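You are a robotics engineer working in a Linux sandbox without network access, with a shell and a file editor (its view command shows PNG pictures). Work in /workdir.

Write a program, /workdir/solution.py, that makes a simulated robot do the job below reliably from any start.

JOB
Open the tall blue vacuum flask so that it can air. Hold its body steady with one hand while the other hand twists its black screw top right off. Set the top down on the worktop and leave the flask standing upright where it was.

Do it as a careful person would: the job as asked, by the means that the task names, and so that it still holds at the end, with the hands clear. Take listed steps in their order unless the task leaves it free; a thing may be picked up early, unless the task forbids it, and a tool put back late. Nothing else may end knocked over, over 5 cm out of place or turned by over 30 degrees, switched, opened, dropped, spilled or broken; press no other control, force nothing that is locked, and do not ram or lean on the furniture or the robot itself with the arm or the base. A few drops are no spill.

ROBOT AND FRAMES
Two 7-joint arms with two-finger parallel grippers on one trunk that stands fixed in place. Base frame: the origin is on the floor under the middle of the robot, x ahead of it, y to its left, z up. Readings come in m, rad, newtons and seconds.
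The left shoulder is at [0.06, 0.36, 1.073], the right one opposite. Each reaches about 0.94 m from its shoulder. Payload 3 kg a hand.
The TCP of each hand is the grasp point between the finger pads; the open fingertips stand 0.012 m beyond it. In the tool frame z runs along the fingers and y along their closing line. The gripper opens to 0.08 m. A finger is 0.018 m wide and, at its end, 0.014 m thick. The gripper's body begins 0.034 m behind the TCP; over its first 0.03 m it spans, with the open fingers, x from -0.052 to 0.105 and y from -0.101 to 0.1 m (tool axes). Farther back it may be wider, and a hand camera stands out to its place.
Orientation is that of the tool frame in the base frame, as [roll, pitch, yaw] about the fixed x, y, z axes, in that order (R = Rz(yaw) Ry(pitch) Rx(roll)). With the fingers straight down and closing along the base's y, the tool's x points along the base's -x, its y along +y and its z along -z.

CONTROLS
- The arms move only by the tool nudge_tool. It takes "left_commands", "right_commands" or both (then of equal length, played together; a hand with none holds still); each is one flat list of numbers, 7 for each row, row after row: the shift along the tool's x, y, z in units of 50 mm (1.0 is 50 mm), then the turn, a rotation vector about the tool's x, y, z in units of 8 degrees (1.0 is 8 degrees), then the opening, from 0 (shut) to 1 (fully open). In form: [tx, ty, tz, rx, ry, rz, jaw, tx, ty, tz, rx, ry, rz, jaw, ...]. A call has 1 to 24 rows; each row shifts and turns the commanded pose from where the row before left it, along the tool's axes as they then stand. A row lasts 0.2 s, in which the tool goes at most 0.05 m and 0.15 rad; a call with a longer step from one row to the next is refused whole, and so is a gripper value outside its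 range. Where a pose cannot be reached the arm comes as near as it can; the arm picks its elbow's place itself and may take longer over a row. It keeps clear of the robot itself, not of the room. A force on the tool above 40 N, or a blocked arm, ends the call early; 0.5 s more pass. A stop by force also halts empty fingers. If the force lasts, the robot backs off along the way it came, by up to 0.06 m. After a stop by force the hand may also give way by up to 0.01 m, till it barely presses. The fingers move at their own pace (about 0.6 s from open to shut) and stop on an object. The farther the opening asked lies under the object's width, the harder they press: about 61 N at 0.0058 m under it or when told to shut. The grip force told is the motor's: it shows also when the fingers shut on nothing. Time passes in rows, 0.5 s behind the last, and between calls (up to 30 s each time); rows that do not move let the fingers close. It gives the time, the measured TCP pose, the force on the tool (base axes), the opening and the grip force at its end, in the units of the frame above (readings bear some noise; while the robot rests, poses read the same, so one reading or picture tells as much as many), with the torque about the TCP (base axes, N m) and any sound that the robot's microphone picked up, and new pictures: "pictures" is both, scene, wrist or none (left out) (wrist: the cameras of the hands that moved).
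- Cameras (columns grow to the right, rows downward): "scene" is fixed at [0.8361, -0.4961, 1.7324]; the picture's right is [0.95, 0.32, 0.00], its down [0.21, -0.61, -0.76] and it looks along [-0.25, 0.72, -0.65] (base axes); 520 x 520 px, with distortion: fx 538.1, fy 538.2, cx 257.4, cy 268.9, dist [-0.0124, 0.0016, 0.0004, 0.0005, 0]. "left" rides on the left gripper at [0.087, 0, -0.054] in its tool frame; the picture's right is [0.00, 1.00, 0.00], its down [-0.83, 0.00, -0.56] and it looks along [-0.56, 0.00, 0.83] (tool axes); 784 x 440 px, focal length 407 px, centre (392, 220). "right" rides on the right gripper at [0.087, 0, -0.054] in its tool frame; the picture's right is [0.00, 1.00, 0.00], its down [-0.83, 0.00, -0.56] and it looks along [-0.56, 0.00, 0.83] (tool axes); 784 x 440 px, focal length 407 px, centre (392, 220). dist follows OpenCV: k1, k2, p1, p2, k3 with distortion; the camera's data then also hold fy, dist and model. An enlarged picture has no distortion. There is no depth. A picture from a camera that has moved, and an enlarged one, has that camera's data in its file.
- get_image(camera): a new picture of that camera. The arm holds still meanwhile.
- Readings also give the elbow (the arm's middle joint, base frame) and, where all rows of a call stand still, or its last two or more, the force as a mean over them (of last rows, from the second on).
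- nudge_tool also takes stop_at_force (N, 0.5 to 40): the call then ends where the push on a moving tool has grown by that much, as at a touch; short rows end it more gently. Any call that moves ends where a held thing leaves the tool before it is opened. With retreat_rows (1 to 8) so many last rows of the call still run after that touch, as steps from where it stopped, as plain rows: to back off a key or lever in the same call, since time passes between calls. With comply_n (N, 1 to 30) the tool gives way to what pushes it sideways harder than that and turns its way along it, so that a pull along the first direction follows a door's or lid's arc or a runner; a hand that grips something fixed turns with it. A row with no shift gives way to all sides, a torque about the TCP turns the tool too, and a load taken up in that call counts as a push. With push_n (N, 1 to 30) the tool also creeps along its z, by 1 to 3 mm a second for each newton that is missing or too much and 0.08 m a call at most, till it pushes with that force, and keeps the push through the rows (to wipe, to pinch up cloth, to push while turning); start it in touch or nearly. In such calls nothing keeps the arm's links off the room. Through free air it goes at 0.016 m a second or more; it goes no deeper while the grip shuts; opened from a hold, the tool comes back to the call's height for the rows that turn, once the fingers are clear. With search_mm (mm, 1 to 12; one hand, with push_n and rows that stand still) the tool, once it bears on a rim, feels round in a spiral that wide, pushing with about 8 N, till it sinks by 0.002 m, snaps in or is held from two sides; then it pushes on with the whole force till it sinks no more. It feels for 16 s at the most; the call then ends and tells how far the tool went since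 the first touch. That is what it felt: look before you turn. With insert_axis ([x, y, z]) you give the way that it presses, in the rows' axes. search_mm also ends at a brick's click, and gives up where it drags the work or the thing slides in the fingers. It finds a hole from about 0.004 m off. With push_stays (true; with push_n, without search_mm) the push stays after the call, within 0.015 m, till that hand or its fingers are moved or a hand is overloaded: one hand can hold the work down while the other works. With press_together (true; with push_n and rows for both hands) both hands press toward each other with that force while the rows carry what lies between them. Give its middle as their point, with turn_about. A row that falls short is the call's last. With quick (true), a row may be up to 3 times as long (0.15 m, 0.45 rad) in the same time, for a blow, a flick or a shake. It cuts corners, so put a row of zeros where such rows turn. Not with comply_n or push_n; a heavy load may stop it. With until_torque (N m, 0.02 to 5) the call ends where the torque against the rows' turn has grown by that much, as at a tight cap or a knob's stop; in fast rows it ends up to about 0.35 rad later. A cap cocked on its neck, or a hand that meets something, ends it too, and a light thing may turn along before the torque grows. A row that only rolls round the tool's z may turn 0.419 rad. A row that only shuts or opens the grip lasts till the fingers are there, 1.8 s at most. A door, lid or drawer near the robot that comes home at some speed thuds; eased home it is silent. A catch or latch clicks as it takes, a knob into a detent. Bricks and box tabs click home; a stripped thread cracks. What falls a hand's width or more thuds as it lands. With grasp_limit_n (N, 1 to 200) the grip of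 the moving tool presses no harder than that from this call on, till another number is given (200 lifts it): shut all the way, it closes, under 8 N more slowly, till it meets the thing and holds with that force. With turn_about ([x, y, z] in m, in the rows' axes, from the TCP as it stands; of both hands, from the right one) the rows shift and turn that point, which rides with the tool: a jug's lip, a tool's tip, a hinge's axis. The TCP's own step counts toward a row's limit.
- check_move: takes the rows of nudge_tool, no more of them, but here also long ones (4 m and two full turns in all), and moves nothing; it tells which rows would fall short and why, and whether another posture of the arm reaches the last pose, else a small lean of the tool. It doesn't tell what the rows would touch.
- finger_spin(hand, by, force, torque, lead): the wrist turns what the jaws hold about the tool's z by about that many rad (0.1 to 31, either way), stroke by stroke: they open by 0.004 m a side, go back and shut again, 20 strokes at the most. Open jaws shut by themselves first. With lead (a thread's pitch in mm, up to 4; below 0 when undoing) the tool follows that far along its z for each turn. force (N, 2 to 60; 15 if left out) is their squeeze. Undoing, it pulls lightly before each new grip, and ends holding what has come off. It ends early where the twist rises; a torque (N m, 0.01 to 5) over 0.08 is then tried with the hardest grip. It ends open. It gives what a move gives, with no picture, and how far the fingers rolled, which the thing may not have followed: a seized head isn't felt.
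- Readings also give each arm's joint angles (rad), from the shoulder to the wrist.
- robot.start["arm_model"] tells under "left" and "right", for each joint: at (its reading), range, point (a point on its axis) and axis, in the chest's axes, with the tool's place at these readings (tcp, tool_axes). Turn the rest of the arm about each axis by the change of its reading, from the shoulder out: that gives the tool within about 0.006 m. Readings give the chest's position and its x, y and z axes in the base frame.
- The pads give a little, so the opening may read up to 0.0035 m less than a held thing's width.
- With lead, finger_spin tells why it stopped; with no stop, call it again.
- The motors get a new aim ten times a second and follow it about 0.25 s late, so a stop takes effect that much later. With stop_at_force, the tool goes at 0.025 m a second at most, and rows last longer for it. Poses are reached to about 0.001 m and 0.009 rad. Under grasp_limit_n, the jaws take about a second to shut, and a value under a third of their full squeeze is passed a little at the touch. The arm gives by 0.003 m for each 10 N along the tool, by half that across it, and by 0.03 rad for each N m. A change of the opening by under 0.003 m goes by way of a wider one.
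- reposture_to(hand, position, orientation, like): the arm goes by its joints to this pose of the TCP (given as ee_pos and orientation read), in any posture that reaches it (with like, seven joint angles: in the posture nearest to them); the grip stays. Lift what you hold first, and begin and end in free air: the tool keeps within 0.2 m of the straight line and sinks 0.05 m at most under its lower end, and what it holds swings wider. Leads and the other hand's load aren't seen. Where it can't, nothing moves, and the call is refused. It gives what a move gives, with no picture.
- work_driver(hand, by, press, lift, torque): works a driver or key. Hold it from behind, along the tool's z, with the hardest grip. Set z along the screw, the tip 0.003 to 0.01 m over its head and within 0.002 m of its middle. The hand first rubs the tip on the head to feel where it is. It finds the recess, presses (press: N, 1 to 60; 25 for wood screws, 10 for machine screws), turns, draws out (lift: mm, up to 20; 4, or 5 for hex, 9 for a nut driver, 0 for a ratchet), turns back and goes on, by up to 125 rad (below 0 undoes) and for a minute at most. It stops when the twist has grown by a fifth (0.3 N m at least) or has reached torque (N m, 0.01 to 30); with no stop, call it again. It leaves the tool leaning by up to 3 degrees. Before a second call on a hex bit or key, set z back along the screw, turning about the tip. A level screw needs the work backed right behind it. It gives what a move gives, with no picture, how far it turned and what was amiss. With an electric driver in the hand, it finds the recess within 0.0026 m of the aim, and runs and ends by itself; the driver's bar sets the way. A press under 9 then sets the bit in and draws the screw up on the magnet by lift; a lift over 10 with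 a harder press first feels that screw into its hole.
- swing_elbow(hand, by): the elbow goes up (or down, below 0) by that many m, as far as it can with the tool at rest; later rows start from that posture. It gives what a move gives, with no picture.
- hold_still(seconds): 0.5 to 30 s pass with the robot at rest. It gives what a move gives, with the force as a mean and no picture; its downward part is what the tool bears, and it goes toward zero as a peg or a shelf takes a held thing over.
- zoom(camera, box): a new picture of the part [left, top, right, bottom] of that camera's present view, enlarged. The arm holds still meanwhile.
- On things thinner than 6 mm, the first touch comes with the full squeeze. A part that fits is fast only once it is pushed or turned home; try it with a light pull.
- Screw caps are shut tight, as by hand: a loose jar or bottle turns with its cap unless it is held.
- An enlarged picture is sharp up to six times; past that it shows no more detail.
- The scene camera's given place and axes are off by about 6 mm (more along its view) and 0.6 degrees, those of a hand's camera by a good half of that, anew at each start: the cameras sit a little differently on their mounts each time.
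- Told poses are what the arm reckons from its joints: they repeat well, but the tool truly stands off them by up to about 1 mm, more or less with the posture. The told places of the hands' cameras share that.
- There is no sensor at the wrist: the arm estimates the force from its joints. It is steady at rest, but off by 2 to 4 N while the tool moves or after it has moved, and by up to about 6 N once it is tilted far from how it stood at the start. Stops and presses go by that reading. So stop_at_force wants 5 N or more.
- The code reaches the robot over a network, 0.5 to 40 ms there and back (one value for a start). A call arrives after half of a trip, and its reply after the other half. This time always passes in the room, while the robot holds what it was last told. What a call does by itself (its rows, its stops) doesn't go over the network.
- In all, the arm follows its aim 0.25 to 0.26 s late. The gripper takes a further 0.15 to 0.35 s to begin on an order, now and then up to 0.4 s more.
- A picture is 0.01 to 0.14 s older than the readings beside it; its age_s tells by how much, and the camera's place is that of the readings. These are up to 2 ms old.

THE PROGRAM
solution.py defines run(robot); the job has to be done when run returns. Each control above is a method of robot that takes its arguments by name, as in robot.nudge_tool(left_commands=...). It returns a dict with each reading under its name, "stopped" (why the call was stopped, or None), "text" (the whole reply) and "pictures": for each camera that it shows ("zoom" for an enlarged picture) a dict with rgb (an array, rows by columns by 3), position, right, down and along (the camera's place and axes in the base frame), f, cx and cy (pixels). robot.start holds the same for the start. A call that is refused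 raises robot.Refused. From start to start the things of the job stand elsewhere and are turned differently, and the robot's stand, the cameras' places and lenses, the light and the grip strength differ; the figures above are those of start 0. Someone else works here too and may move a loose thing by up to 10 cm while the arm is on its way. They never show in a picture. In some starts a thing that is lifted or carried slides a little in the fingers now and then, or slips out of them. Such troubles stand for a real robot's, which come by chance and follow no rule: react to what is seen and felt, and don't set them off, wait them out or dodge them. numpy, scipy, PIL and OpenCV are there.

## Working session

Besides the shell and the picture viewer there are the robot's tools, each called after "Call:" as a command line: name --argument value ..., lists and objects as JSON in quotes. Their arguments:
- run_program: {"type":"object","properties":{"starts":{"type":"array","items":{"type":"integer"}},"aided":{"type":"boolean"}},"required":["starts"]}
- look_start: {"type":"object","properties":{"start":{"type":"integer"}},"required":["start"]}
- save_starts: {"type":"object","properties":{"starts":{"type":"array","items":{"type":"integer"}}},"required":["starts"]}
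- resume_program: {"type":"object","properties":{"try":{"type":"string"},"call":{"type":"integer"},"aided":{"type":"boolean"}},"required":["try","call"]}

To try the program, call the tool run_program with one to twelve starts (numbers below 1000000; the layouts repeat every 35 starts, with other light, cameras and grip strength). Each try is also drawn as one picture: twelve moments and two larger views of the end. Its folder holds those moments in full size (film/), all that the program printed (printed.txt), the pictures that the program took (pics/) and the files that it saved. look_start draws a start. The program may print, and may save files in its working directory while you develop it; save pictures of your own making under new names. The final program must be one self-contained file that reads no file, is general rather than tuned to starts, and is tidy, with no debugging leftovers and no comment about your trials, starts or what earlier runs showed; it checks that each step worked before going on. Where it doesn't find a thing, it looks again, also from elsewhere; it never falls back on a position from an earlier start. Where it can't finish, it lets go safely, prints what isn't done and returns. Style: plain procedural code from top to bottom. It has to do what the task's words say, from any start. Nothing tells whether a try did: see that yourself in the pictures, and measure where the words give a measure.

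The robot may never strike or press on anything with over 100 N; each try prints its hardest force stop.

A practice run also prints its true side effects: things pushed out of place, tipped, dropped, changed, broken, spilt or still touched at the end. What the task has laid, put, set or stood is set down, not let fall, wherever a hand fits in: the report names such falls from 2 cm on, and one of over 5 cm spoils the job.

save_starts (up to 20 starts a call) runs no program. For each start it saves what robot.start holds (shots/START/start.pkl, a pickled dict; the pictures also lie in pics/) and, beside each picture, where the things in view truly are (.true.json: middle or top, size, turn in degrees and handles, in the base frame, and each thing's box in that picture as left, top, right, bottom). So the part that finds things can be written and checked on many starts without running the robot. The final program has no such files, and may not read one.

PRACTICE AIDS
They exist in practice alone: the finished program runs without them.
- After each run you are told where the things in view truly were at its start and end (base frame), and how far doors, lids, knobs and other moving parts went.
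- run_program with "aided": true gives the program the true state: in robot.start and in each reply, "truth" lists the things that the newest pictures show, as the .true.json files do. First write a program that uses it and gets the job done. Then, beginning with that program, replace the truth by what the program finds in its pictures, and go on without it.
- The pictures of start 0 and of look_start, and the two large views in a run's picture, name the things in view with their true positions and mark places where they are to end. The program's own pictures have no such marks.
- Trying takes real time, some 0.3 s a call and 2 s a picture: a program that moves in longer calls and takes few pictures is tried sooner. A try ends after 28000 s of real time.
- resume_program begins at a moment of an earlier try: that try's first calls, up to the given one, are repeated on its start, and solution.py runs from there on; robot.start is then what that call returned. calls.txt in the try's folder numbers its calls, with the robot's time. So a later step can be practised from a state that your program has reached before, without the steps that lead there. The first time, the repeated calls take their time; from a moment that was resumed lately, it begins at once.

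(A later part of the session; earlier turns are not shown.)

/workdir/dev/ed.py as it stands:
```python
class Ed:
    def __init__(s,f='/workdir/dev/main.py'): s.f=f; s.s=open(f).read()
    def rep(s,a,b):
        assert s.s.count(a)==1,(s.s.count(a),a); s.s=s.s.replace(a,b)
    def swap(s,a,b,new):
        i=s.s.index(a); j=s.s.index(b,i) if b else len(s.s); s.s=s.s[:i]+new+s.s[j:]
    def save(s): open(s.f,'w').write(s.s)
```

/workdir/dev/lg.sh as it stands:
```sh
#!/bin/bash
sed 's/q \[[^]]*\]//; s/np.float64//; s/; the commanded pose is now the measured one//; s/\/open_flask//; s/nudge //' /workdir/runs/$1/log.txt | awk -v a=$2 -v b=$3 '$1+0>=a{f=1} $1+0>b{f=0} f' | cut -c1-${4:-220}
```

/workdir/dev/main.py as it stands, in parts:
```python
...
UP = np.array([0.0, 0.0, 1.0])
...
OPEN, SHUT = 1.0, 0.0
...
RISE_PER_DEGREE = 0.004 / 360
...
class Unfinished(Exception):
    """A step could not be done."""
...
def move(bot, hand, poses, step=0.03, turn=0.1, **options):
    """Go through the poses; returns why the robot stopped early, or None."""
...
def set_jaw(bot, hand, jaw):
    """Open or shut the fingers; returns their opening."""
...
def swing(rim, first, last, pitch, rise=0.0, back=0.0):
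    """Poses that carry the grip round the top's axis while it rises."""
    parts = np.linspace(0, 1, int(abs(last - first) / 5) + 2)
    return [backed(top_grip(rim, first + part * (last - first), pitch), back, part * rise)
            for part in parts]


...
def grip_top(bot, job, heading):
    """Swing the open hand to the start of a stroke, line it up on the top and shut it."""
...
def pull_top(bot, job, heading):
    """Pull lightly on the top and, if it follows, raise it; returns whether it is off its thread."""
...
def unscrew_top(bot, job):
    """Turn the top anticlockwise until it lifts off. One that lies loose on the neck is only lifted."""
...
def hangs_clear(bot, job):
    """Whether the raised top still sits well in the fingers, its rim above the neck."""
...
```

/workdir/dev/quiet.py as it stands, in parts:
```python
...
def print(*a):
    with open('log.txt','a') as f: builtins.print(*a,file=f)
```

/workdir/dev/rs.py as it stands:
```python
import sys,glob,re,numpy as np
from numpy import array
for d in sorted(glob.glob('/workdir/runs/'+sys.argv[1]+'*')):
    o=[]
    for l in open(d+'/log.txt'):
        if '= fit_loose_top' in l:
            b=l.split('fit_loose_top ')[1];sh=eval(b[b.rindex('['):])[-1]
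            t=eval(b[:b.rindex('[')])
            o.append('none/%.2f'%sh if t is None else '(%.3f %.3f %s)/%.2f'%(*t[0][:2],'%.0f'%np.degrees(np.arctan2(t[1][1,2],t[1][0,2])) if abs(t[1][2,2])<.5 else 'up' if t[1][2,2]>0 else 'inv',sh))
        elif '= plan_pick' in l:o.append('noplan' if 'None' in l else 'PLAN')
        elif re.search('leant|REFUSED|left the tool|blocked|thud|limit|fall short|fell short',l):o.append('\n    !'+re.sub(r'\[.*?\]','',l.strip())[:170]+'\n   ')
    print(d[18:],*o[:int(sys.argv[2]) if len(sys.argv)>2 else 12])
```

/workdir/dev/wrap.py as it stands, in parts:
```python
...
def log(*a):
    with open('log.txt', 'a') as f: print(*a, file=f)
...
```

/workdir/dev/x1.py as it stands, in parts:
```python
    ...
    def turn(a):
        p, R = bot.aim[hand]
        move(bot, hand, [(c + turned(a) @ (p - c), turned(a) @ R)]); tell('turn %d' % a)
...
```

Call:
run_program --starts '[0,3,7,9,10,15,19,22]' --aided true

```text
start 0: the program ran to its end; ended at 269 s after 170 calls; force stops 0; side effects: flask was pushed out of place; picture: runs/021_start0/film.png
truly, at the start (base frame, m): vacuum flask middle [0.89, 0.069, 1.026], turned 121.0 degrees; flask cup middle [0.89, 0.069, 1.132], turned 121.0 degrees
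truly, at the end (base frame, m): vacuum flask middle [0.949, 0.029, 1.026], turned 163.0 degrees
truly, parts that move: pan cupboard drawer slides from 0 (shut) to 595 (open) mm: 0 at the start, 0 to 0 on the way, 0 at the end; dial turns from 0 (shut) to 355 (open) degrees: 0 at the start, 0 to 0 on the way, 0 at the end
fake {'n': 0, 'body': 0, 'slid': 0, 'off': array([-0.0006, -0.0969,  0.    ]), 'stage': np.int64(4)}
Setback: the right hand falls short by 0.013 m
Setback: the right hand falls short by 0.014 m
Setback: the right hand falls short by 0.016 m
Setback: the right hand falls short by 0.017 m
Setback: the right hand falls short by 0.017 m
Setback: the right hand falls short by 0.018 m
Setback: the right hand falls short by 0.017 m
Not done: the flask is not open

start 3: the program ran to its end; ended at 208 s after 135 calls; force stops 0; side effects: none; picture: runs/021_start3/film.png
truly, at the start (base frame, m): vacuum flask middle [0.711, 0.025, 1.026], turned -60.0 degrees; flask cup middle [0.711, 0.025, 1.132], turned -60.0 degrees
truly, at the end (base frame, m): vacuum flask middle [0.716, 0.032, 1.026], turned -37.0 degrees
truly, parts that move: pan cupboard drawer slides from 0 (shut) to 595 (open) mm: 0 at the start, 0 to 0 on the way, 0 at the end; dial turns from 0 (shut) to 355 (open) degrees: 0 at the start, 0 to 0 on the way, 0 at the end
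fake {'n': 0, 'body': 0, 'slid': 0, 'off': array([-0.065 ,  0.0436,  0.    ]), 'stage': np.int64(2)}
The top has slipped; looking for it to take it anew.
Done: the flask stands open where it was, and its top stands on the worktop.

start 7: the program ran to its end; ended at 181 s after 114 calls; force stops 0; side effects: none; picture: runs/021_start7/film.png
truly, at the start (base frame, m): vacuum flask middle [0.822, 0.048, 1.026], turned 0.0 degrees; flask cup middle [0.822, 0.048, 1.132], turned 0.0 degrees
truly, at the end (base frame, m): vacuum flask middle [0.822, 0.048, 1.026], turned 3.0 degrees
truly, parts that move: pan cupboard drawer slides from 0 (shut) to 595 (open) mm: 0 at the start, 0 to 0 on the way, 0 at the end; dial turns from 0 (shut) to 355 (open) degrees: 0 at the start, 0 to 0 on the way, 0 at the end
fake {'n': 0, 'body': 0, 'slid': 0, 'off': array([-0.063 , -0.0145,  0.    ]), 'stage': np.int64(2)}
The top has slipped; looking for it to take it anew.
Done: the flask stands open where it was, and its top stands on the worktop.

start 9: the program ran to its end; ended at 282 s after 172 calls; force stops 0; side effects: none; picture: runs/021_start9/film.png
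truly, at the start (base frame, m): vacuum flask middle [0.89, 0.021, 1.026], turned 176.0 degrees
truly, at the end (base frame, m): vacuum flask middle [0.891, 0.021, 1.026], turned -176.0 degrees
truly, parts that move: pan cupboard drawer slides from 0 (shut) to 595 (open) mm: 0 at the start, 0 to 0 on the way, 0 at the end; dial turns from 0 (shut) to 355 (open) degrees: 0 at the start, 0 to 0 on the way, 0 at the end; kitchen scale tare button slides from 0 (shut) to 2 (open) mm: -0 at the start, -0 to -0 on the way, -0 at the end; top drawer unit drawer slides from 0 (shut) to 595 (open) mm: 0 at the start, 0 to 0 on the way, 0 at the end; switch turns from 0 (shut) to 14 (open) degrees: 0 at the start, 0 to 0 on the way, 0 at the end; second drawer unit drawer slides from 0 (shut) to 595 (open) mm: 0 at the start, 0 to 0 on the way, 0 at the end
fake {'n': 0, 'body': 0, 'slid': 0, 'off': array([-0.0711,  0.0024,  0.    ]), 'stage': np.int64(3)}
The top has slipped; looking for it to take it anew.
The top has slipped; looking for it to take it anew.
Done: the flask stands open where it was, and its top stands on the worktop.

start 10: the program ran to its end; ended at 194 s after 125 calls; force stops 0; side effects: none; picture: runs/021_start10/film.png
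truly, at the start (base frame, m): vacuum flask middle [0.703, -0.211, 1.026], turned -159.0 degrees; flask cup middle [0.703, -0.211, 1.132], turned -159.0 degrees
truly, at the end (base frame, m): vacuum flask middle [0.703, -0.211, 1.026], turned -159.0 degrees
truly, parts that move: pan cupboard drawer slides from 0 (shut) to 595 (open) mm: 0 at the start, 0 to 0 on the way, 0 at the end
fake {'n': 0, 'body': 0, 'slid': 0, 'off': array([-0.0224,  0.0919,  0.    ]), 'stage': np.int64(4)}
The top has slipped; looking for it to take it anew.
Done: the flask stands open where it was, and its top stands on the worktop.

start 15: the program ran to its end; ended at 190 s after 119 calls; force stops 0; side effects: flask was pushed out of place; picture: runs/021_start15/film.png
truly, at the start (base frame, m): vacuum flask middle [0.729, -0.038, 1.026], turned 86.0 degrees; flask cup middle [0.729, -0.038, 1.132], turned 86.0 degrees
truly, at the end (base frame, m): vacuum flask middle [0.745, -0.088, 1.026], turned 73.0 degrees
truly, parts that move: pan cupboard drawer slides from 0 (shut) to 595 (open) mm: 0 at the start, 0 to 0 on the way, 0 at the end
fake {'n': 0, 'body': 0, 'slid': 0, 'off': array([-0.0034, -0.067 ,  0.    ]), 'stage': np.int64(4)}
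The top has slipped; looking for it to take it anew.
Done: the flask stands open where it was, and its top stands on the worktop.

start 19: the program ran to its end; ended at 188 s after 114 calls; force stops 0; side effects: none; picture: runs/021_start19/film.png
truly, at the start (base frame, m): vacuum flask middle [0.671, 0.169, 1.026], turned -97.0 degrees; flask cup middle [0.671, 0.169, 1.132], turned -97.0 degrees
truly, at the end (base frame, m): vacuum flask middle [0.67, 0.169, 1.026], turned -97.0 degrees
truly, parts that move: pan cupboard drawer slides from 0 (shut) to 595 (open) mm: 0 at the start, 0 to 0 on the way, 0 at the end; dial turns from 0 (shut) to 355 (open) degrees: 0 at the start, 0 to 0 on the way, 0 at the end
fake {'n': 0, 'body': 0, 'slid': 0, 'off': array([-0.0237, -0.0036,  0.    ]), 'stage': np.int64(1)}
The top has slipped; looking for it to take it anew.
Done: the flask stands open where it was, and its top stands on the worktop.

start 22: the program ran to its end; ended at 188 s after 118 calls; force stops 0; side effects: none; picture: runs/021_start22/film.png
truly, at the start (base frame, m): vacuum flask middle [0.836, -0.045, 1.026], turned 127.0 degrees; flask cup middle [0.836, -0.045, 1.132], turned 127.0 degrees
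truly, at the end (base frame, m): vacuum flask middle [0.837, -0.046, 1.026], turned 127.0 degrees
truly, parts that move: pan cupboard drawer slides from 0 (shut) to 595 (open) mm: 0 at the start, 0 to 0 on the way, 0 at the end
fake {'n': 0, 'body': 0, 'slid': 0, 'off': array([-0.0005,  0.0239,  0.    ]), 'stage': np.int64(3)}
The top has slipped; looking for it to take it anew.
Done: the flask stands open where it was, and its top stands on the worktop.
```

```bash
cd /workdir && grep " look " runs/021_start3/log.txt | cut -c1-150; for s in 3 7 9 10 15 19 22; do grep -h "let_go/open" runs/021_start$s/log.txt | grep -v set_jaw | sed 's/q \[[^]]*\]//' | cut -c1-130; done; python3 dev/rs.py 021_start9
```

```text
1 look left find_flask/hold_flask [([0.711, 0.025, 1.026], -60.0, 0), ([0.711, 0.025, 1.132], -60.0, 0)]
6 look right hold_flask/open_flask [([0.711, 0.025, 1.026], -60.0, 0), ([0.711, 0.025, 1.132], -60.0, 0)]
8 look right close_in_on_body/hold_flask [([0.711, 0.025, 1.026], -60.0, 0), ([0.711, 0.025, 1.132], -60.0, 0)]
10 look right find_flask/hold_flask [([0.711, 0.025, 1.026], -60.0, 0), ([0.711, 0.025, 1.132], -60.0, 0)]
13 look right hold_flask/open_flask [([0.711, 0.025, 1.026], -60.0, 0), ([0.711, 0.025, 1.132], -60.0, 0)]
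15 look right close_in_on_body/hold_flask [([0.711, 0.025, 1.026], -60.0, 0), ([0.711, 0.025, 1.132], -60.0, 0)]
17 look right close_in_on_body/hold_flask [([0.711, 0.025, 1.026], -60.0, 0), ([0.711, 0.025, 1.132], -60.0, 0)]
19 look right close_in_on_body/hold_flask [([0.711, 0.025, 1.026], -60.0, 0), ([0.711, 0.025, 1.132], -60.0, 0)]
21 look right close_in_on_body/hold_flask [([0.711, 0.025, 1.026], -60.0, 0), ([0.711, 0.025, 1.132], -60.0, 0)]
25 look left choose_spots [([0.712, 0.024, 1.026], -60.0, 0), ([0.712, 0.024, 1.132], -60.0, 0)]
27 look left choose_spots [([0.712, 0.025, 1.026], -60.0, 0), ([0.712, 0.025, 1.132], -60.0, 0)]
29 look left see_top_on_neck/locate_top [([0.712, 0.025, 1.026], -60.0, 0), ([0.712, 0.025, 1.132], -60.0, 0)]
33 look left see_top_on_neck/grip_top [([0.712, 0.025, 1.026], -60.0, 0), ([0.712, 0.025, 1.132], -60.0, 0)]
41 look left see_top_on_neck/grip_top [([0.712, 0.025, 1.027], -60.0, 0), ([0.712, 0.025, 1.133], -2.0, 0)]
50 look left see_top_on_neck/grip_top [([0.712, 0.025, 1.027], -60.0, 0), ([0.712, 0.025, 1.133], 56.0, 0)]
59 look left see_top_on_neck/grip_top [([0.712, 0.025, 1.027], -61.0, 0), ([0.712, 0.025, 1.134], 114.0, 0)]
67 look left see_top_on_neck/grip_top [([0.712, 0.025, 1.027], -61.0, 0), ([0.712, 0.025, 1.135], 172.0, 0)]
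76 look left see_top_on_neck/grip_top [([0.712, 0.025, 1.027], -61.0, 0), ([0.712, 0.025, 1.135], -131.0, 0)]
84 look left see_top_on_neck/grip_top [([0.712, 0.025, 1.027], -61.0, 0), ([0.712, 0.025, 1.136], -73.0, 0)]
94 look left see_top_on_neck/locate_top [([0.712, 0.025, 1.026], -61.0, 0), ([0.712, 0.025, 1.136], -22.0, 0)]
99 look left see_top_on_neck/grip_top [([0.712, 0.025, 1.026], -61.0, 0), ([0.712, 0.025, 1.136], -22.0, 0)]
106 look left see_top_on_neck/grip_top [([0.712, 0.025, 1.027], -61.0, 0), ([0.712, 0.025, 1.136], -22.0, 0)]
115 look left see_top_on_neck/grip_top [([0.714, 0.029, 1.027], -37.0, 2), ([0.712, 0.026, 1.137], 16.0, 2)]
121 look left hangs_clear/hangs_clear [([0.714, 0.029, 1.027], -37.0, 2), ([0.711, 0.026, 1.204], 45.0, 2)]
126 look left set_down/open_flask [([0.714, 0.029, 1.027], -37.0, 2), ([0.773, 0.181, 0.933], 44.0, 0)]
135 look left find_flask [([0.716, 0.032, 1.026], -37.0, 0)]
90 nudge l let_go/open_flask 135.3 [0.7117, 0.0241, 1.1798] F [0.7, -0.7, -0.7] w 0.066  stopped in row 4 (left hand): the force o
96 nudge r let_go/open_flask 147.2 [0.7015, -0.2103, 1.1455] F [0.9, 0.0, 2.3] w 0.073  stopped in row 24 (right hand): the force 
92 nudge r let_go/open_flask 143.5 [0.7437, -0.0904, 1.1497] F [-1.5, 0.1, -1.0] w 0.0723  stopped in row 24 (right hand): the for
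84 nudge l let_go/open_flask 138.6 [0.6719, 0.1698, 1.1458] F [-1.3, -0.8, 1.9] w 0.0715 
85 nudge l let_go/open_flask 139.7 [0.6712, 0.1697, 1.1455] F [0.3, -1.6, -1.4] w 0.0715  stopped in row 3 (left hand): the force 
89 nudge r let_go/open_flask 139.4 [0.8356, -0.0458, 1.1532] F [-1.0, 0.8, 4.6] w 0.0724 
90 nudge r let_go/open_flask 140.6 [0.8357, -0.0458, 1.1532] F [-0.6, 0.8, -0.5] w 0.0724  stopped in row 3 (right hand): the forc
start9 
    !100 nudge l pull_top/unscrew_top/open_flask 154.8  F  w 0.0 q  stopped in row 11 (left hand): the held thing left the tool; the commanded pose is now the measured one
    
    !114 nudge l set_down/open_flask 174.1  F  w 0.0 q  heard: thud stopped in row 9 (left hand): the held thing left the tool; the commanded pose is now the measured one
    (0.889 0.578 up)/0.43 PLAN (0.885 0.580 up)/0.64 (0.885 0.579 up)/0.61 (0.876 0.190 up)/1.00
```

```bash
cd /workdir && dev/lg.sh 021_start3 86 121 170 | grep -v "= fit\|check"; dev/lg.sh 021_start9 112 115 200| grep -v "= fit\|check"; grep "look.*retrieve_top" runs/021_start9/log.txt | tail -1
```

```text
86 l set_jaw/grip_top/unscrew_top 126.8 [0.7114, 0.0245, 1.1487] F [2.8, -0.1, -1.2] w 0.0719 
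87 l unscrew_top 130.2 [0.7114, 0.0244, 1.149] F [1.2, 0.5, -0.5] w 0.0719 
88 l pull_top/unscrew_top 131.7 [0.7112, 0.0243, 1.1532] F [0.4, -0.7, -1.8] w 0.0719 
89 l pull_top/unscrew_top 134.0 [0.7118, 0.0243, 1.181] F [0.8, 0.4, -4.5] w 0.066  stopped in row 9 (left hand): the force on the tool changed by as much as was asked; t
90 l let_go 135.3 [0.7117, 0.0241, 1.1798] F [0.7, -0.7, -0.7] w 0.066  stopped in row 4 (left hand): the force on the tool changed by as much as was asked; the commanded
91 l set_jaw/let_go 136.2 [0.7118, 0.0242, 1.1799] F [1.3, -1.4, -0.8] w 0.0799 
92 l open_flask 137.3 [0.7115, 0.0243, 1.26] F [1.6, -1.2, -1.4] w 0.0799 
93 l locate_top 138.6 [0.6675, 0.0351, 1.2593] F [3.0, 1.4, -0.8] w 0.0799 
94 look left see_top_on_neck/locate_top [([0.712, 0.025, 1.026], -61.0, 0), ([0.712, 0.025, 1.136], -22.0, 0)]
97 l grip_top/unscrew_top 141.5 [0.6953, 0.0378, 1.1917] F [0.3, -0.1, -1.6] w 0.0799 
98 l grip_top/unscrew_top 142.2 [0.697, 0.0394, 1.1914] F [0.7, -0.7, -1.3] w 0.0799 
99 look left see_top_on_neck/grip_top [([0.712, 0.025, 1.026], -61.0, 0), ([0.712, 0.025, 1.136], -22.0, 0)]
100 l grip_top/unscrew_top 144.0 [0.7123, 0.025, 1.1485] F [1.8, -0.8, 0.6] w 0.0799 
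101 l set_jaw/grip_top/unscrew_top 145.7 [0.7121, 0.0247, 1.1486] F [1.9, -1.5, 0.7] w 0.0723 
102 l pull_top/unscrew_top 147.2 [0.7125, 0.0246, 1.1509] F [1.7, -0.4, -8.9] w 0.0723 
103 l pull_top/unscrew_top 147.9 [0.7125, 0.0247, 1.1488] F [0.3, -0.6, -2.5] w 0.0723 
104 l set_jaw/unscrew_top 149.1 [0.7122, 0.0256, 1.1489] F [0.8, -0.2, 0.1] w 0.0799 
105 l grip_top/unscrew_top 150.6 [0.6962, 0.0389, 1.1911] F [0.1, 1.0, -0.2] w 0.0799 
106 look left see_top_on_neck/grip_top [([0.712, 0.025, 1.027], -61.0, 0), ([0.712, 0.025, 1.136], -22.0, 0)]
107 l grip_top/unscrew_top 152.4 [0.7115, 0.0244, 1.148] F [1.9, 0.5, 0.0] w 0.0799 
108 l set_jaw/grip_top/unscrew_top 154.0 [0.7115, 0.0244, 1.1481] F [1.8, 0.5, 0.2] w 0.0723 
109 l unscrew_top 157.4 [0.7124, 0.0256, 1.1499] F [1.4, 5.1, 0.7] w 0.0716 
110 l pull_top/unscrew_top 158.9 [0.713, 0.0248, 1.1531] F [3.5, 2.1, -2.8] w 0.0716 
111 l pull_top/unscrew_top 159.6 [0.7127, 0.0253, 1.1506] F [3.7, 2.4, 1.0] w 0.0716 
112 l set_jaw/unscrew_top 161.0 [0.713, 0.0253, 1.1506] F [1.6, 0.4, -2.0] w 0.0799 
113 l grip_top/unscrew_top 164.7 [0.6962, 0.038, 1.1907] F [1.6, -0.2, -0.7] w 0.0799 
114 l grip_top/unscrew_top 165.4 [0.6966, 0.0393, 1.1918] F [1.9, -0.5, -1.4] w 0.0799 
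115 look left see_top_on_neck/grip_top [([0.714, 0.029, 1.027], -37.0, 2), ([0.712, 0.026, 1.137], 16.0, 2)]
116 l grip_top/unscrew_top 167.2 [0.7122, 0.0252, 1.1488] F [0.8, -0.6, -1.7] w 0.0799 
117 l set_jaw/grip_top/unscrew_top 168.9 [0.7114, 0.0252, 1.149] F [1.0, -0.2, -1.5] w 0.0729 
118 l unscrew_top 172.2 [0.7118, 0.0254, 1.1495] F [2.7, 2.2, -0.6] w 0.0729 
119 l pull_top/unscrew_top 173.8 [0.7116, 0.0251, 1.1534] F [0.6, 2.6, -3.4] w 0.0729 
120 l pull_top/unscrew_top 177.1 [0.7103, 0.0253, 1.2162] F [2.1, 0.6, -2.2] w 0.0729 
121 look left hangs_clear/hangs_clear [([0.714, 0.029, 1.027], -37.0, 2), ([0.711, 0.026, 1.204], 45.0, 2)]
112 l pull_top/unscrew_top 171.7 [0.8882, 0.0252, 1.2246] F [2.1, 0.6, -1.1] w 0.073 
113 look left hangs_clear/hangs_clear [([0.89, 0.023, 1.027], -176.0, 1), ([0.892, 0.024, 1.204], -151.0, 2)]
114 l set_down 174.1 [0.8487, 0.1931, 1.1417] F [3.1, -0.7, -1.1] w 0.0  heard: thud stopped in row 9 (left hand): the held thing left the tool
115 l set_jaw/let_go 175.7 [0.8486, 0.1944, 1.1415] F [3.4, 0.2, -0.8] w 0.0799 
167 look left set_down/retrieve_top [([0.891, 0.021, 1.026], -176.0, 0), ([0.875, 0.191, 0.933], -123.0, 0)]
```

```bash
cd /workdir/dev && cat > t19.py <<'EOF'
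import glob,re,numpy as np
R=[]
for f in glob.glob('../runs/018*/log.txt')+glob.glob('../runs/02[1-9]*/log.txt'):
    L=[l for l in open(f) if ' nudge ' in l]
    g=lambda l:[eval(x) for x in re.findall(r'\[.*?\]',l)[:2]]
    for a,b,c in zip(L,L[1:],L[2:]):
        if ' pull_top' in b and ' pull_top' not in a:
            R.append(((g(b)[0][2]-g(a)[0][2])*1000,g(b)[1][2]-g(a)[1][2],g(c)[0][2]>g(b)[0][2]))
R=np.array(R);np.set_printoptions(precision=1,suppress=True,linewidth=200)
for k in (0,1):
    a=R[R[:,2]==k];print(len(a),np.percentile(a[:,0],[0,5,50,95,100]),np.percentile(a[:,1],[0,5,50,95,100]))
a=R[R[:,2]==0];print(a[(a[:,0]>2.5)|(a[:,1]>-7)].T)
EOF
python3 t19.py
```

```text
103 [0.7 0.9 1.7 2.8 3.4] [-13.5 -11.9  -9.5  -6.9  -3.5]
27 [0.1 3.6 4.3 5.5 5.6] [-9.2 -4.9 -1.4  0.   0.2]
[[ 1.7  2.6  3.   2.6  1.8  2.5  2.8  2.5  2.8  3.4  2.7  2.6  2.7  2.7  2.5  3.4  3.   2.5  3.2]
 [-6.9 -7.1 -7.4 -6.6 -6.6 -7.9 -7.6 -7.3 -8.2 -7.4 -6.6 -8.7 -8.9 -8.7 -4.8 -8.  -9.9 -9.3 -3.5]
 [ 0.   0.   0.   0.   0.   0.   0.   0.   0.   0.   0.   0.   0.   0.   0.   0.   0.   0.   0. ]]
```

```bash
cd /workdir/dev && cat > e24.py <<'EOF'
from ed import Ed
e = Ed()
e.rep("height + 0.0033", "height + 0.003")
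e.swap("def unscrew_top(", "def hangs_clear(", '''def unscrew_top(bot, job):
    """Turn the top anticlockwise until it lifts off; one that has been off needs hardly a turn."""
    hand, plan = job.twister, job.plan
    heading, whole = plan.middle, plan.last - plan.first
    for stroke in ([0, 12, 12] if job.loose else []) + [whole] * int(4 * 360 / whole):
        grip_top(bot, job, heading)
        heading = plan.first + stroke
        poses = swing(job.rim, plan.first, heading, plan.pitch, stroke * RISE_PER_DEGREE)
        stop = move(bot, hand, poses + poses[-1:])
        if stop:
            raise Unfinished(stop)
        job.rim = job.rim + stroke * RISE_PER_DEGREE * UP
        if pull_top(bot, job, heading):
            job.loose = True
            return
        set_jaw(bot, hand, OPEN)
    raise Unfinished("the top does not come off")


''')
e.rep('''f"the {hand} hand falls short by {miss:.3f} m"''', '''f"the {hand} hand cannot reach its place"''')
e.rep("((0.15, 0.03), (0.09, 0.02), (0.055, 0.015), (0.014, 0.01))", "((0.16, 0.03), (0.12, 0.02), (0.085, 0.02), (0.055, 0.015), (0.014, 0.01))")
e.save()
EOF
python3 e24.py; awk 'length>100{print FILENAME":"FNR": "length}' main.py; python3 -m pyflakes main.py 2>&1 | head; cp main.py ../solution.py
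```

```text
main.py:287: 101
main.py:308: 101
main.py:422: 103
main.py:459: 104
main.py:716: 101
main.py:796: 101
main.py:891: 101
python3.13: No module named pyflakes
```

Call:
run_program --starts '[105,141,177,213,249,285,321,357,393,429,465,501]'

```text
start 105: the program ran to its end; ended at 166 s after 103 calls; force stops 0; side effects: none; picture: runs/022_start105/film.png
truly, at the start (base frame, m): vacuum flask middle [0.89, 0.069, 1.026], turned 121.0 degrees
truly, at the end (base frame, m): vacuum flask middle [0.891, 0.069, 1.026], turned 126.0 degrees
truly, parts that move: pan cupboard drawer slides from 0 (shut) to 595 (open) mm: 0 at the start, 0 to 0 on the way, 0 at the end; dial turns from 0 (shut) to 355 (open) degrees: 0 at the start, 0 to 0 on the way, 0 at the end
Done: the flask stands open where it was, and its top stands on the worktop.

start 141: the program ran to its end; ended at 164 s after 99 calls; force stops 0; side effects: none; picture: runs/022_start141/film.png
truly, at the start (base frame, m): vacuum flask middle [0.756, 0.207, 1.026], turned -127.0 degrees; flask cup middle [0.756, 0.207, 1.132], turned -127.0 degrees
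truly, at the end (base frame, m): vacuum flask middle [0.757, 0.206, 1.026], turned -125.0 degrees
truly, parts that move: pan cupboard drawer slides from 0 (shut) to 595 (open) mm: 0 at the start, 0 to 0 on the way, 0 at the end; top drawer unit drawer slides from 0 (shut) to 595 (open) mm: 0 at the start, 0 to 0 on the way, 0 at the end; kitchen scale tare button slides from 0 (shut) to 2 (open) mm: -0 at the start, -0 to -0 on the way, -0 at the end
Done: the flask stands open where it was, and its top stands on the worktop.

start 177: the program ran to its end; ended at 156 s after 98 calls; force stops 0; side effects: none; picture: runs/022_start177/film.png
truly, at the start (base frame, m): vacuum flask middle [0.772, -0.048, 1.026], turned 34.0 degrees; flask cup middle [0.772, -0.048, 1.132], turned 34.0 degrees
truly, at the end (base frame, m): vacuum flask middle [0.772, -0.047, 1.026], turned 35.0 degrees
truly, parts that move: pan cupboard drawer slides from 0 (shut) to 595 (open) mm: 0 at the start, 0 to 0 on the way, 0 at the end
Done: the flask stands open where it was, and its top stands on the worktop.

start 213: the program ran to its end; ended at 427 s after 267 calls; force stops 0; side effects: flask/cap on the floor; picture: runs/022_start213/film.png
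truly, at the start (base frame, m): vacuum flask middle [0.711, 0.025, 1.026], turned -60.0 degrees; flask cup middle [0.711, 0.025, 1.132], turned -60.0 degrees
truly, at the end (base frame, m): vacuum flask middle [0.711, 0.025, 1.026], turned -61.0 degrees
truly, parts that move: pan cupboard drawer slides from 0 (shut) to 595 (open) mm: 0 at the start, 0 to 0 on the way, 0 at the end; kitchen scale tare button slides from 0 (shut) to 2 (open) mm: -0 at the start, -0 to -0 on the way, -0 at the end
The top has slipped; looking for it to take it anew.
Setback: the top is nowhere to be seen on the worktop
Setback: the top is nowhere to be seen on the worktop
Setback: the top is nowhere to be seen on the worktop
Not done: the top is not set down

start 249: the program ran to its end; ended at 162 s after 96 calls; force stops 0; side effects: none; picture: runs/022_start249/film.png
truly, at the start (base frame, m): vacuum flask middle [0.691, 0.005, 1.026], turned 97.0 degrees; flask cup middle [0.691, 0.005, 1.132], turned 97.0 degrees
truly, at the end (base frame, m): vacuum flask middle [0.691, 0.005, 1.026], turned 96.0 degrees
truly, parts that move: pan cupboard drawer slides from 0 (shut) to 595 (open) mm: 0 at the start, 0 to 0 on the way, 0 at the end
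Done: the flask stands open where it was, and its top stands on the worktop.

start 285: the program ran to its end; ended at 161 s after 98 calls; force stops 0; side effects: none; picture: runs/022_start285/film.png
truly, at the start (base frame, m): vacuum flask middle [0.758, -0.076, 1.026], turned -158.0 degrees; flask cup middle [0.758, -0.076, 1.132], turned -158.0 degrees
truly, at the end (base frame, m): vacuum flask middle [0.758, -0.076, 1.026], turned -159.0 degrees
truly, parts that move: pan cupboard drawer slides from 0 (shut) to 595 (open) mm: 0 at the start, 0 to 0 on the way, 0 at the end
Done: the flask stands open where it was, and its top stands on the worktop.

start 321: the program ran to its end; ended at 156 s after 97 calls; force stops 0; side effects: none; picture: runs/022_start321/film.png
truly, at the start (base frame, m): vacuum flask middle [0.716, 0.088, 1.026], turned 32.0 degrees; flask cup middle [0.716, 0.088, 1.132], turned 32.0 degrees
truly, at the end (base frame, m): vacuum flask middle [0.716, 0.09, 1.026], turned 37.0 degrees
truly, parts that move: pan cupboard drawer slides from 0 (shut) to 595 (open) mm: 0 at the start, 0 to 0 on the way, 0 at the end; dial turns from 0 (shut) to 355 (open) degrees: 0 at the start, 0 to 0 on the way, 0 at the end
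Done: the flask stands open where it was, and its top stands on the worktop.

start 357: the program ran to its end; ended at 159 s after 98 calls; force stops 0; side effects: none; picture: runs/022_start357/film.png
truly, at the start (base frame, m): vacuum flask middle [0.822, 0.048, 1.026], turned 0.0 degrees; flask cup middle [0.822, 0.048, 1.132], turned 0.0 degrees
truly, at the end (base frame, m): vacuum flask middle [0.821, 0.049, 1.026], turned 2.0 degrees
truly, parts that move: pan cupboard drawer slides from 0 (shut) to 595 (open) mm: 0 at the start, 0 to 0 on the way, 0 at the end; dial turns from 0 (shut) to 355 (open) degrees: 0 at the start, 0 to 0 on the way, 0 at the end; kitchen scale tare button slides from 0 (shut) to 2 (open) mm: -0 at the start, -0 to -0 on the way, -0 at the end
Done: the flask stands open where it was, and its top stands on the worktop.

start 393: the program ran to its end; ended at 181 s after 110 calls; force stops 0; side effects: none; picture: runs/022_start393/film.png
truly, at the start (base frame, m): vacuum flask middle [0.859, 0.069, 1.026], turned -143.0 degrees; flask cup middle [0.859, 0.069, 1.132], turned -143.0 degrees
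truly, at the end (base frame, m): vacuum flask middle [0.858, 0.069, 1.026], turned -143.0 degrees
truly, parts that move: pan cupboard drawer slides from 0 (shut) to 595 (open) mm: 0 at the start, 0 to 0 on the way, 0 at the end; dial turns from 0 (shut) to 355 (open) degrees: 0 at the start, 0 to 0 on the way, 0 at the end; kitchen scale tare button slides from 0 (shut) to 2 (open) mm: -0 at the start, -0 to -0 on the way, -0 at the end
The top has slipped; looking for it to take it anew.
Done: the flask stands open where it was, and its top stands on the worktop.

start 429: the program ran to its end; ended at 162 s after 97 calls; force stops 0; side effects: none; picture: runs/022_start429/film.png
truly, at the start (base frame, m): vacuum flask middle [0.89, 0.021, 1.026], turned 176.0 degrees
truly, at the end (base frame, m): vacuum flask middle [0.89, 0.02, 1.026], turned 176.0 degrees
truly, parts that move: pan cupboard drawer slides from 0 (shut) to 595 (open) mm: 0 at the start, 0 to 0 on the way, 0 at the end; dial turns from 0 (shut) to 355 (open) degrees: 0 at the start, 0 to 0 on the way, 0 at the end
Done: the flask stands open where it was, and its top stands on the worktop.

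start 465: the program ran to its end; ended at 169 s after 106 calls; force stops 0; side effects: none; picture: runs/022_start465/film.png
truly, at the start (base frame, m): vacuum flask middle [0.703, -0.211, 1.026], turned -159.0 degrees; flask cup middle [0.703, -0.211, 1.132], turned -159.0 degrees
truly, at the end (base frame, m): vacuum flask middle [0.703, -0.211, 1.026], turned -159.0 degrees
truly, parts that move: pan cupboard drawer slides from 0 (shut) to 595 (open) mm: 0 at the start, 0 to 0 on the way, 0 at the end
Done: the flask stands open where it was, and its top stands on the worktop.

start 501: the program ran to its end; ended at 159 s after 99 calls; force stops 0; side effects: none; picture: runs/022_start501/film.png
truly, at the start (base frame, m): vacuum flask middle [0.703, -0.204, 1.026], turned -63.0 degrees; flask cup middle [0.703, -0.204, 1.132], turned -63.0 degrees
truly, at the end (base frame, m): vacuum flask middle [0.703, -0.205, 1.026], turned -64.0 degrees
truly, parts that move: pan cupboard drawer slides from 0 (shut) to 595 (open) mm: 0 at the start, 0 to 0 on the way, 0 at the end
Done: the flask stands open where it was, and its top stands on the worktop.
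```

```bash
cd /workdir && sed -n 80,96p runs/022_start213/calls.txt | cut -c1-260; ls runs/022_start213/pics | grep png | head -30 | tr '\n' ' '; ls runs/022_start105/pics | grep png | tr '\n' ' '
```

```text
80 121.6 s nudge_tool
81 123.2 s nudge_tool
82 126.5 s nudge_tool
83 128.1 s nudge_tool
84 131.4 s nudge_tool
85 131.4 s get_image
86 134.2 s nudge_tool
87 135.7 s nudge_tool
88 137.7 s nudge_tool
89 139.6 s nudge_tool
90 139.6 s get_image
91 140.7 s nudge_tool
92 140.7 s get_image
93 142.4 s nudge_tool
94 142.4 s get_image
95 143.2 s nudge_tool
96 144.5 s nudge_tool
000_left.png 000_right.png 000_scene.png 001_left.png 007_right.png 010_right.png 012_right.png 014_right.png 016_right.png 018_right.png 023_left.png 025_left.png 028_left.png 032_left.png 045_left.png 055_left.png 065_left.png 076_left.png 086_left.png 096_left.png 103_left.png 109_left.png 111_left.png 114_left.png 126_left.png 129_right.png 133_right.png 134_zoom.png 136_right.png 137_zoom.png 000_left.png 000_right.png 000_scene.png 001_left.png 007_right.png 010_right.png 012_right.png 014_right.png 016_right.png 018_right.png 023_left.png 025_left.png 028_left.png 034_left.png 047_left.png 059_left.png 070_left.png 080_left.png 090_left.png 100_left.png 107_left.png 114_left.png 125_left.png 126_right.png 
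```

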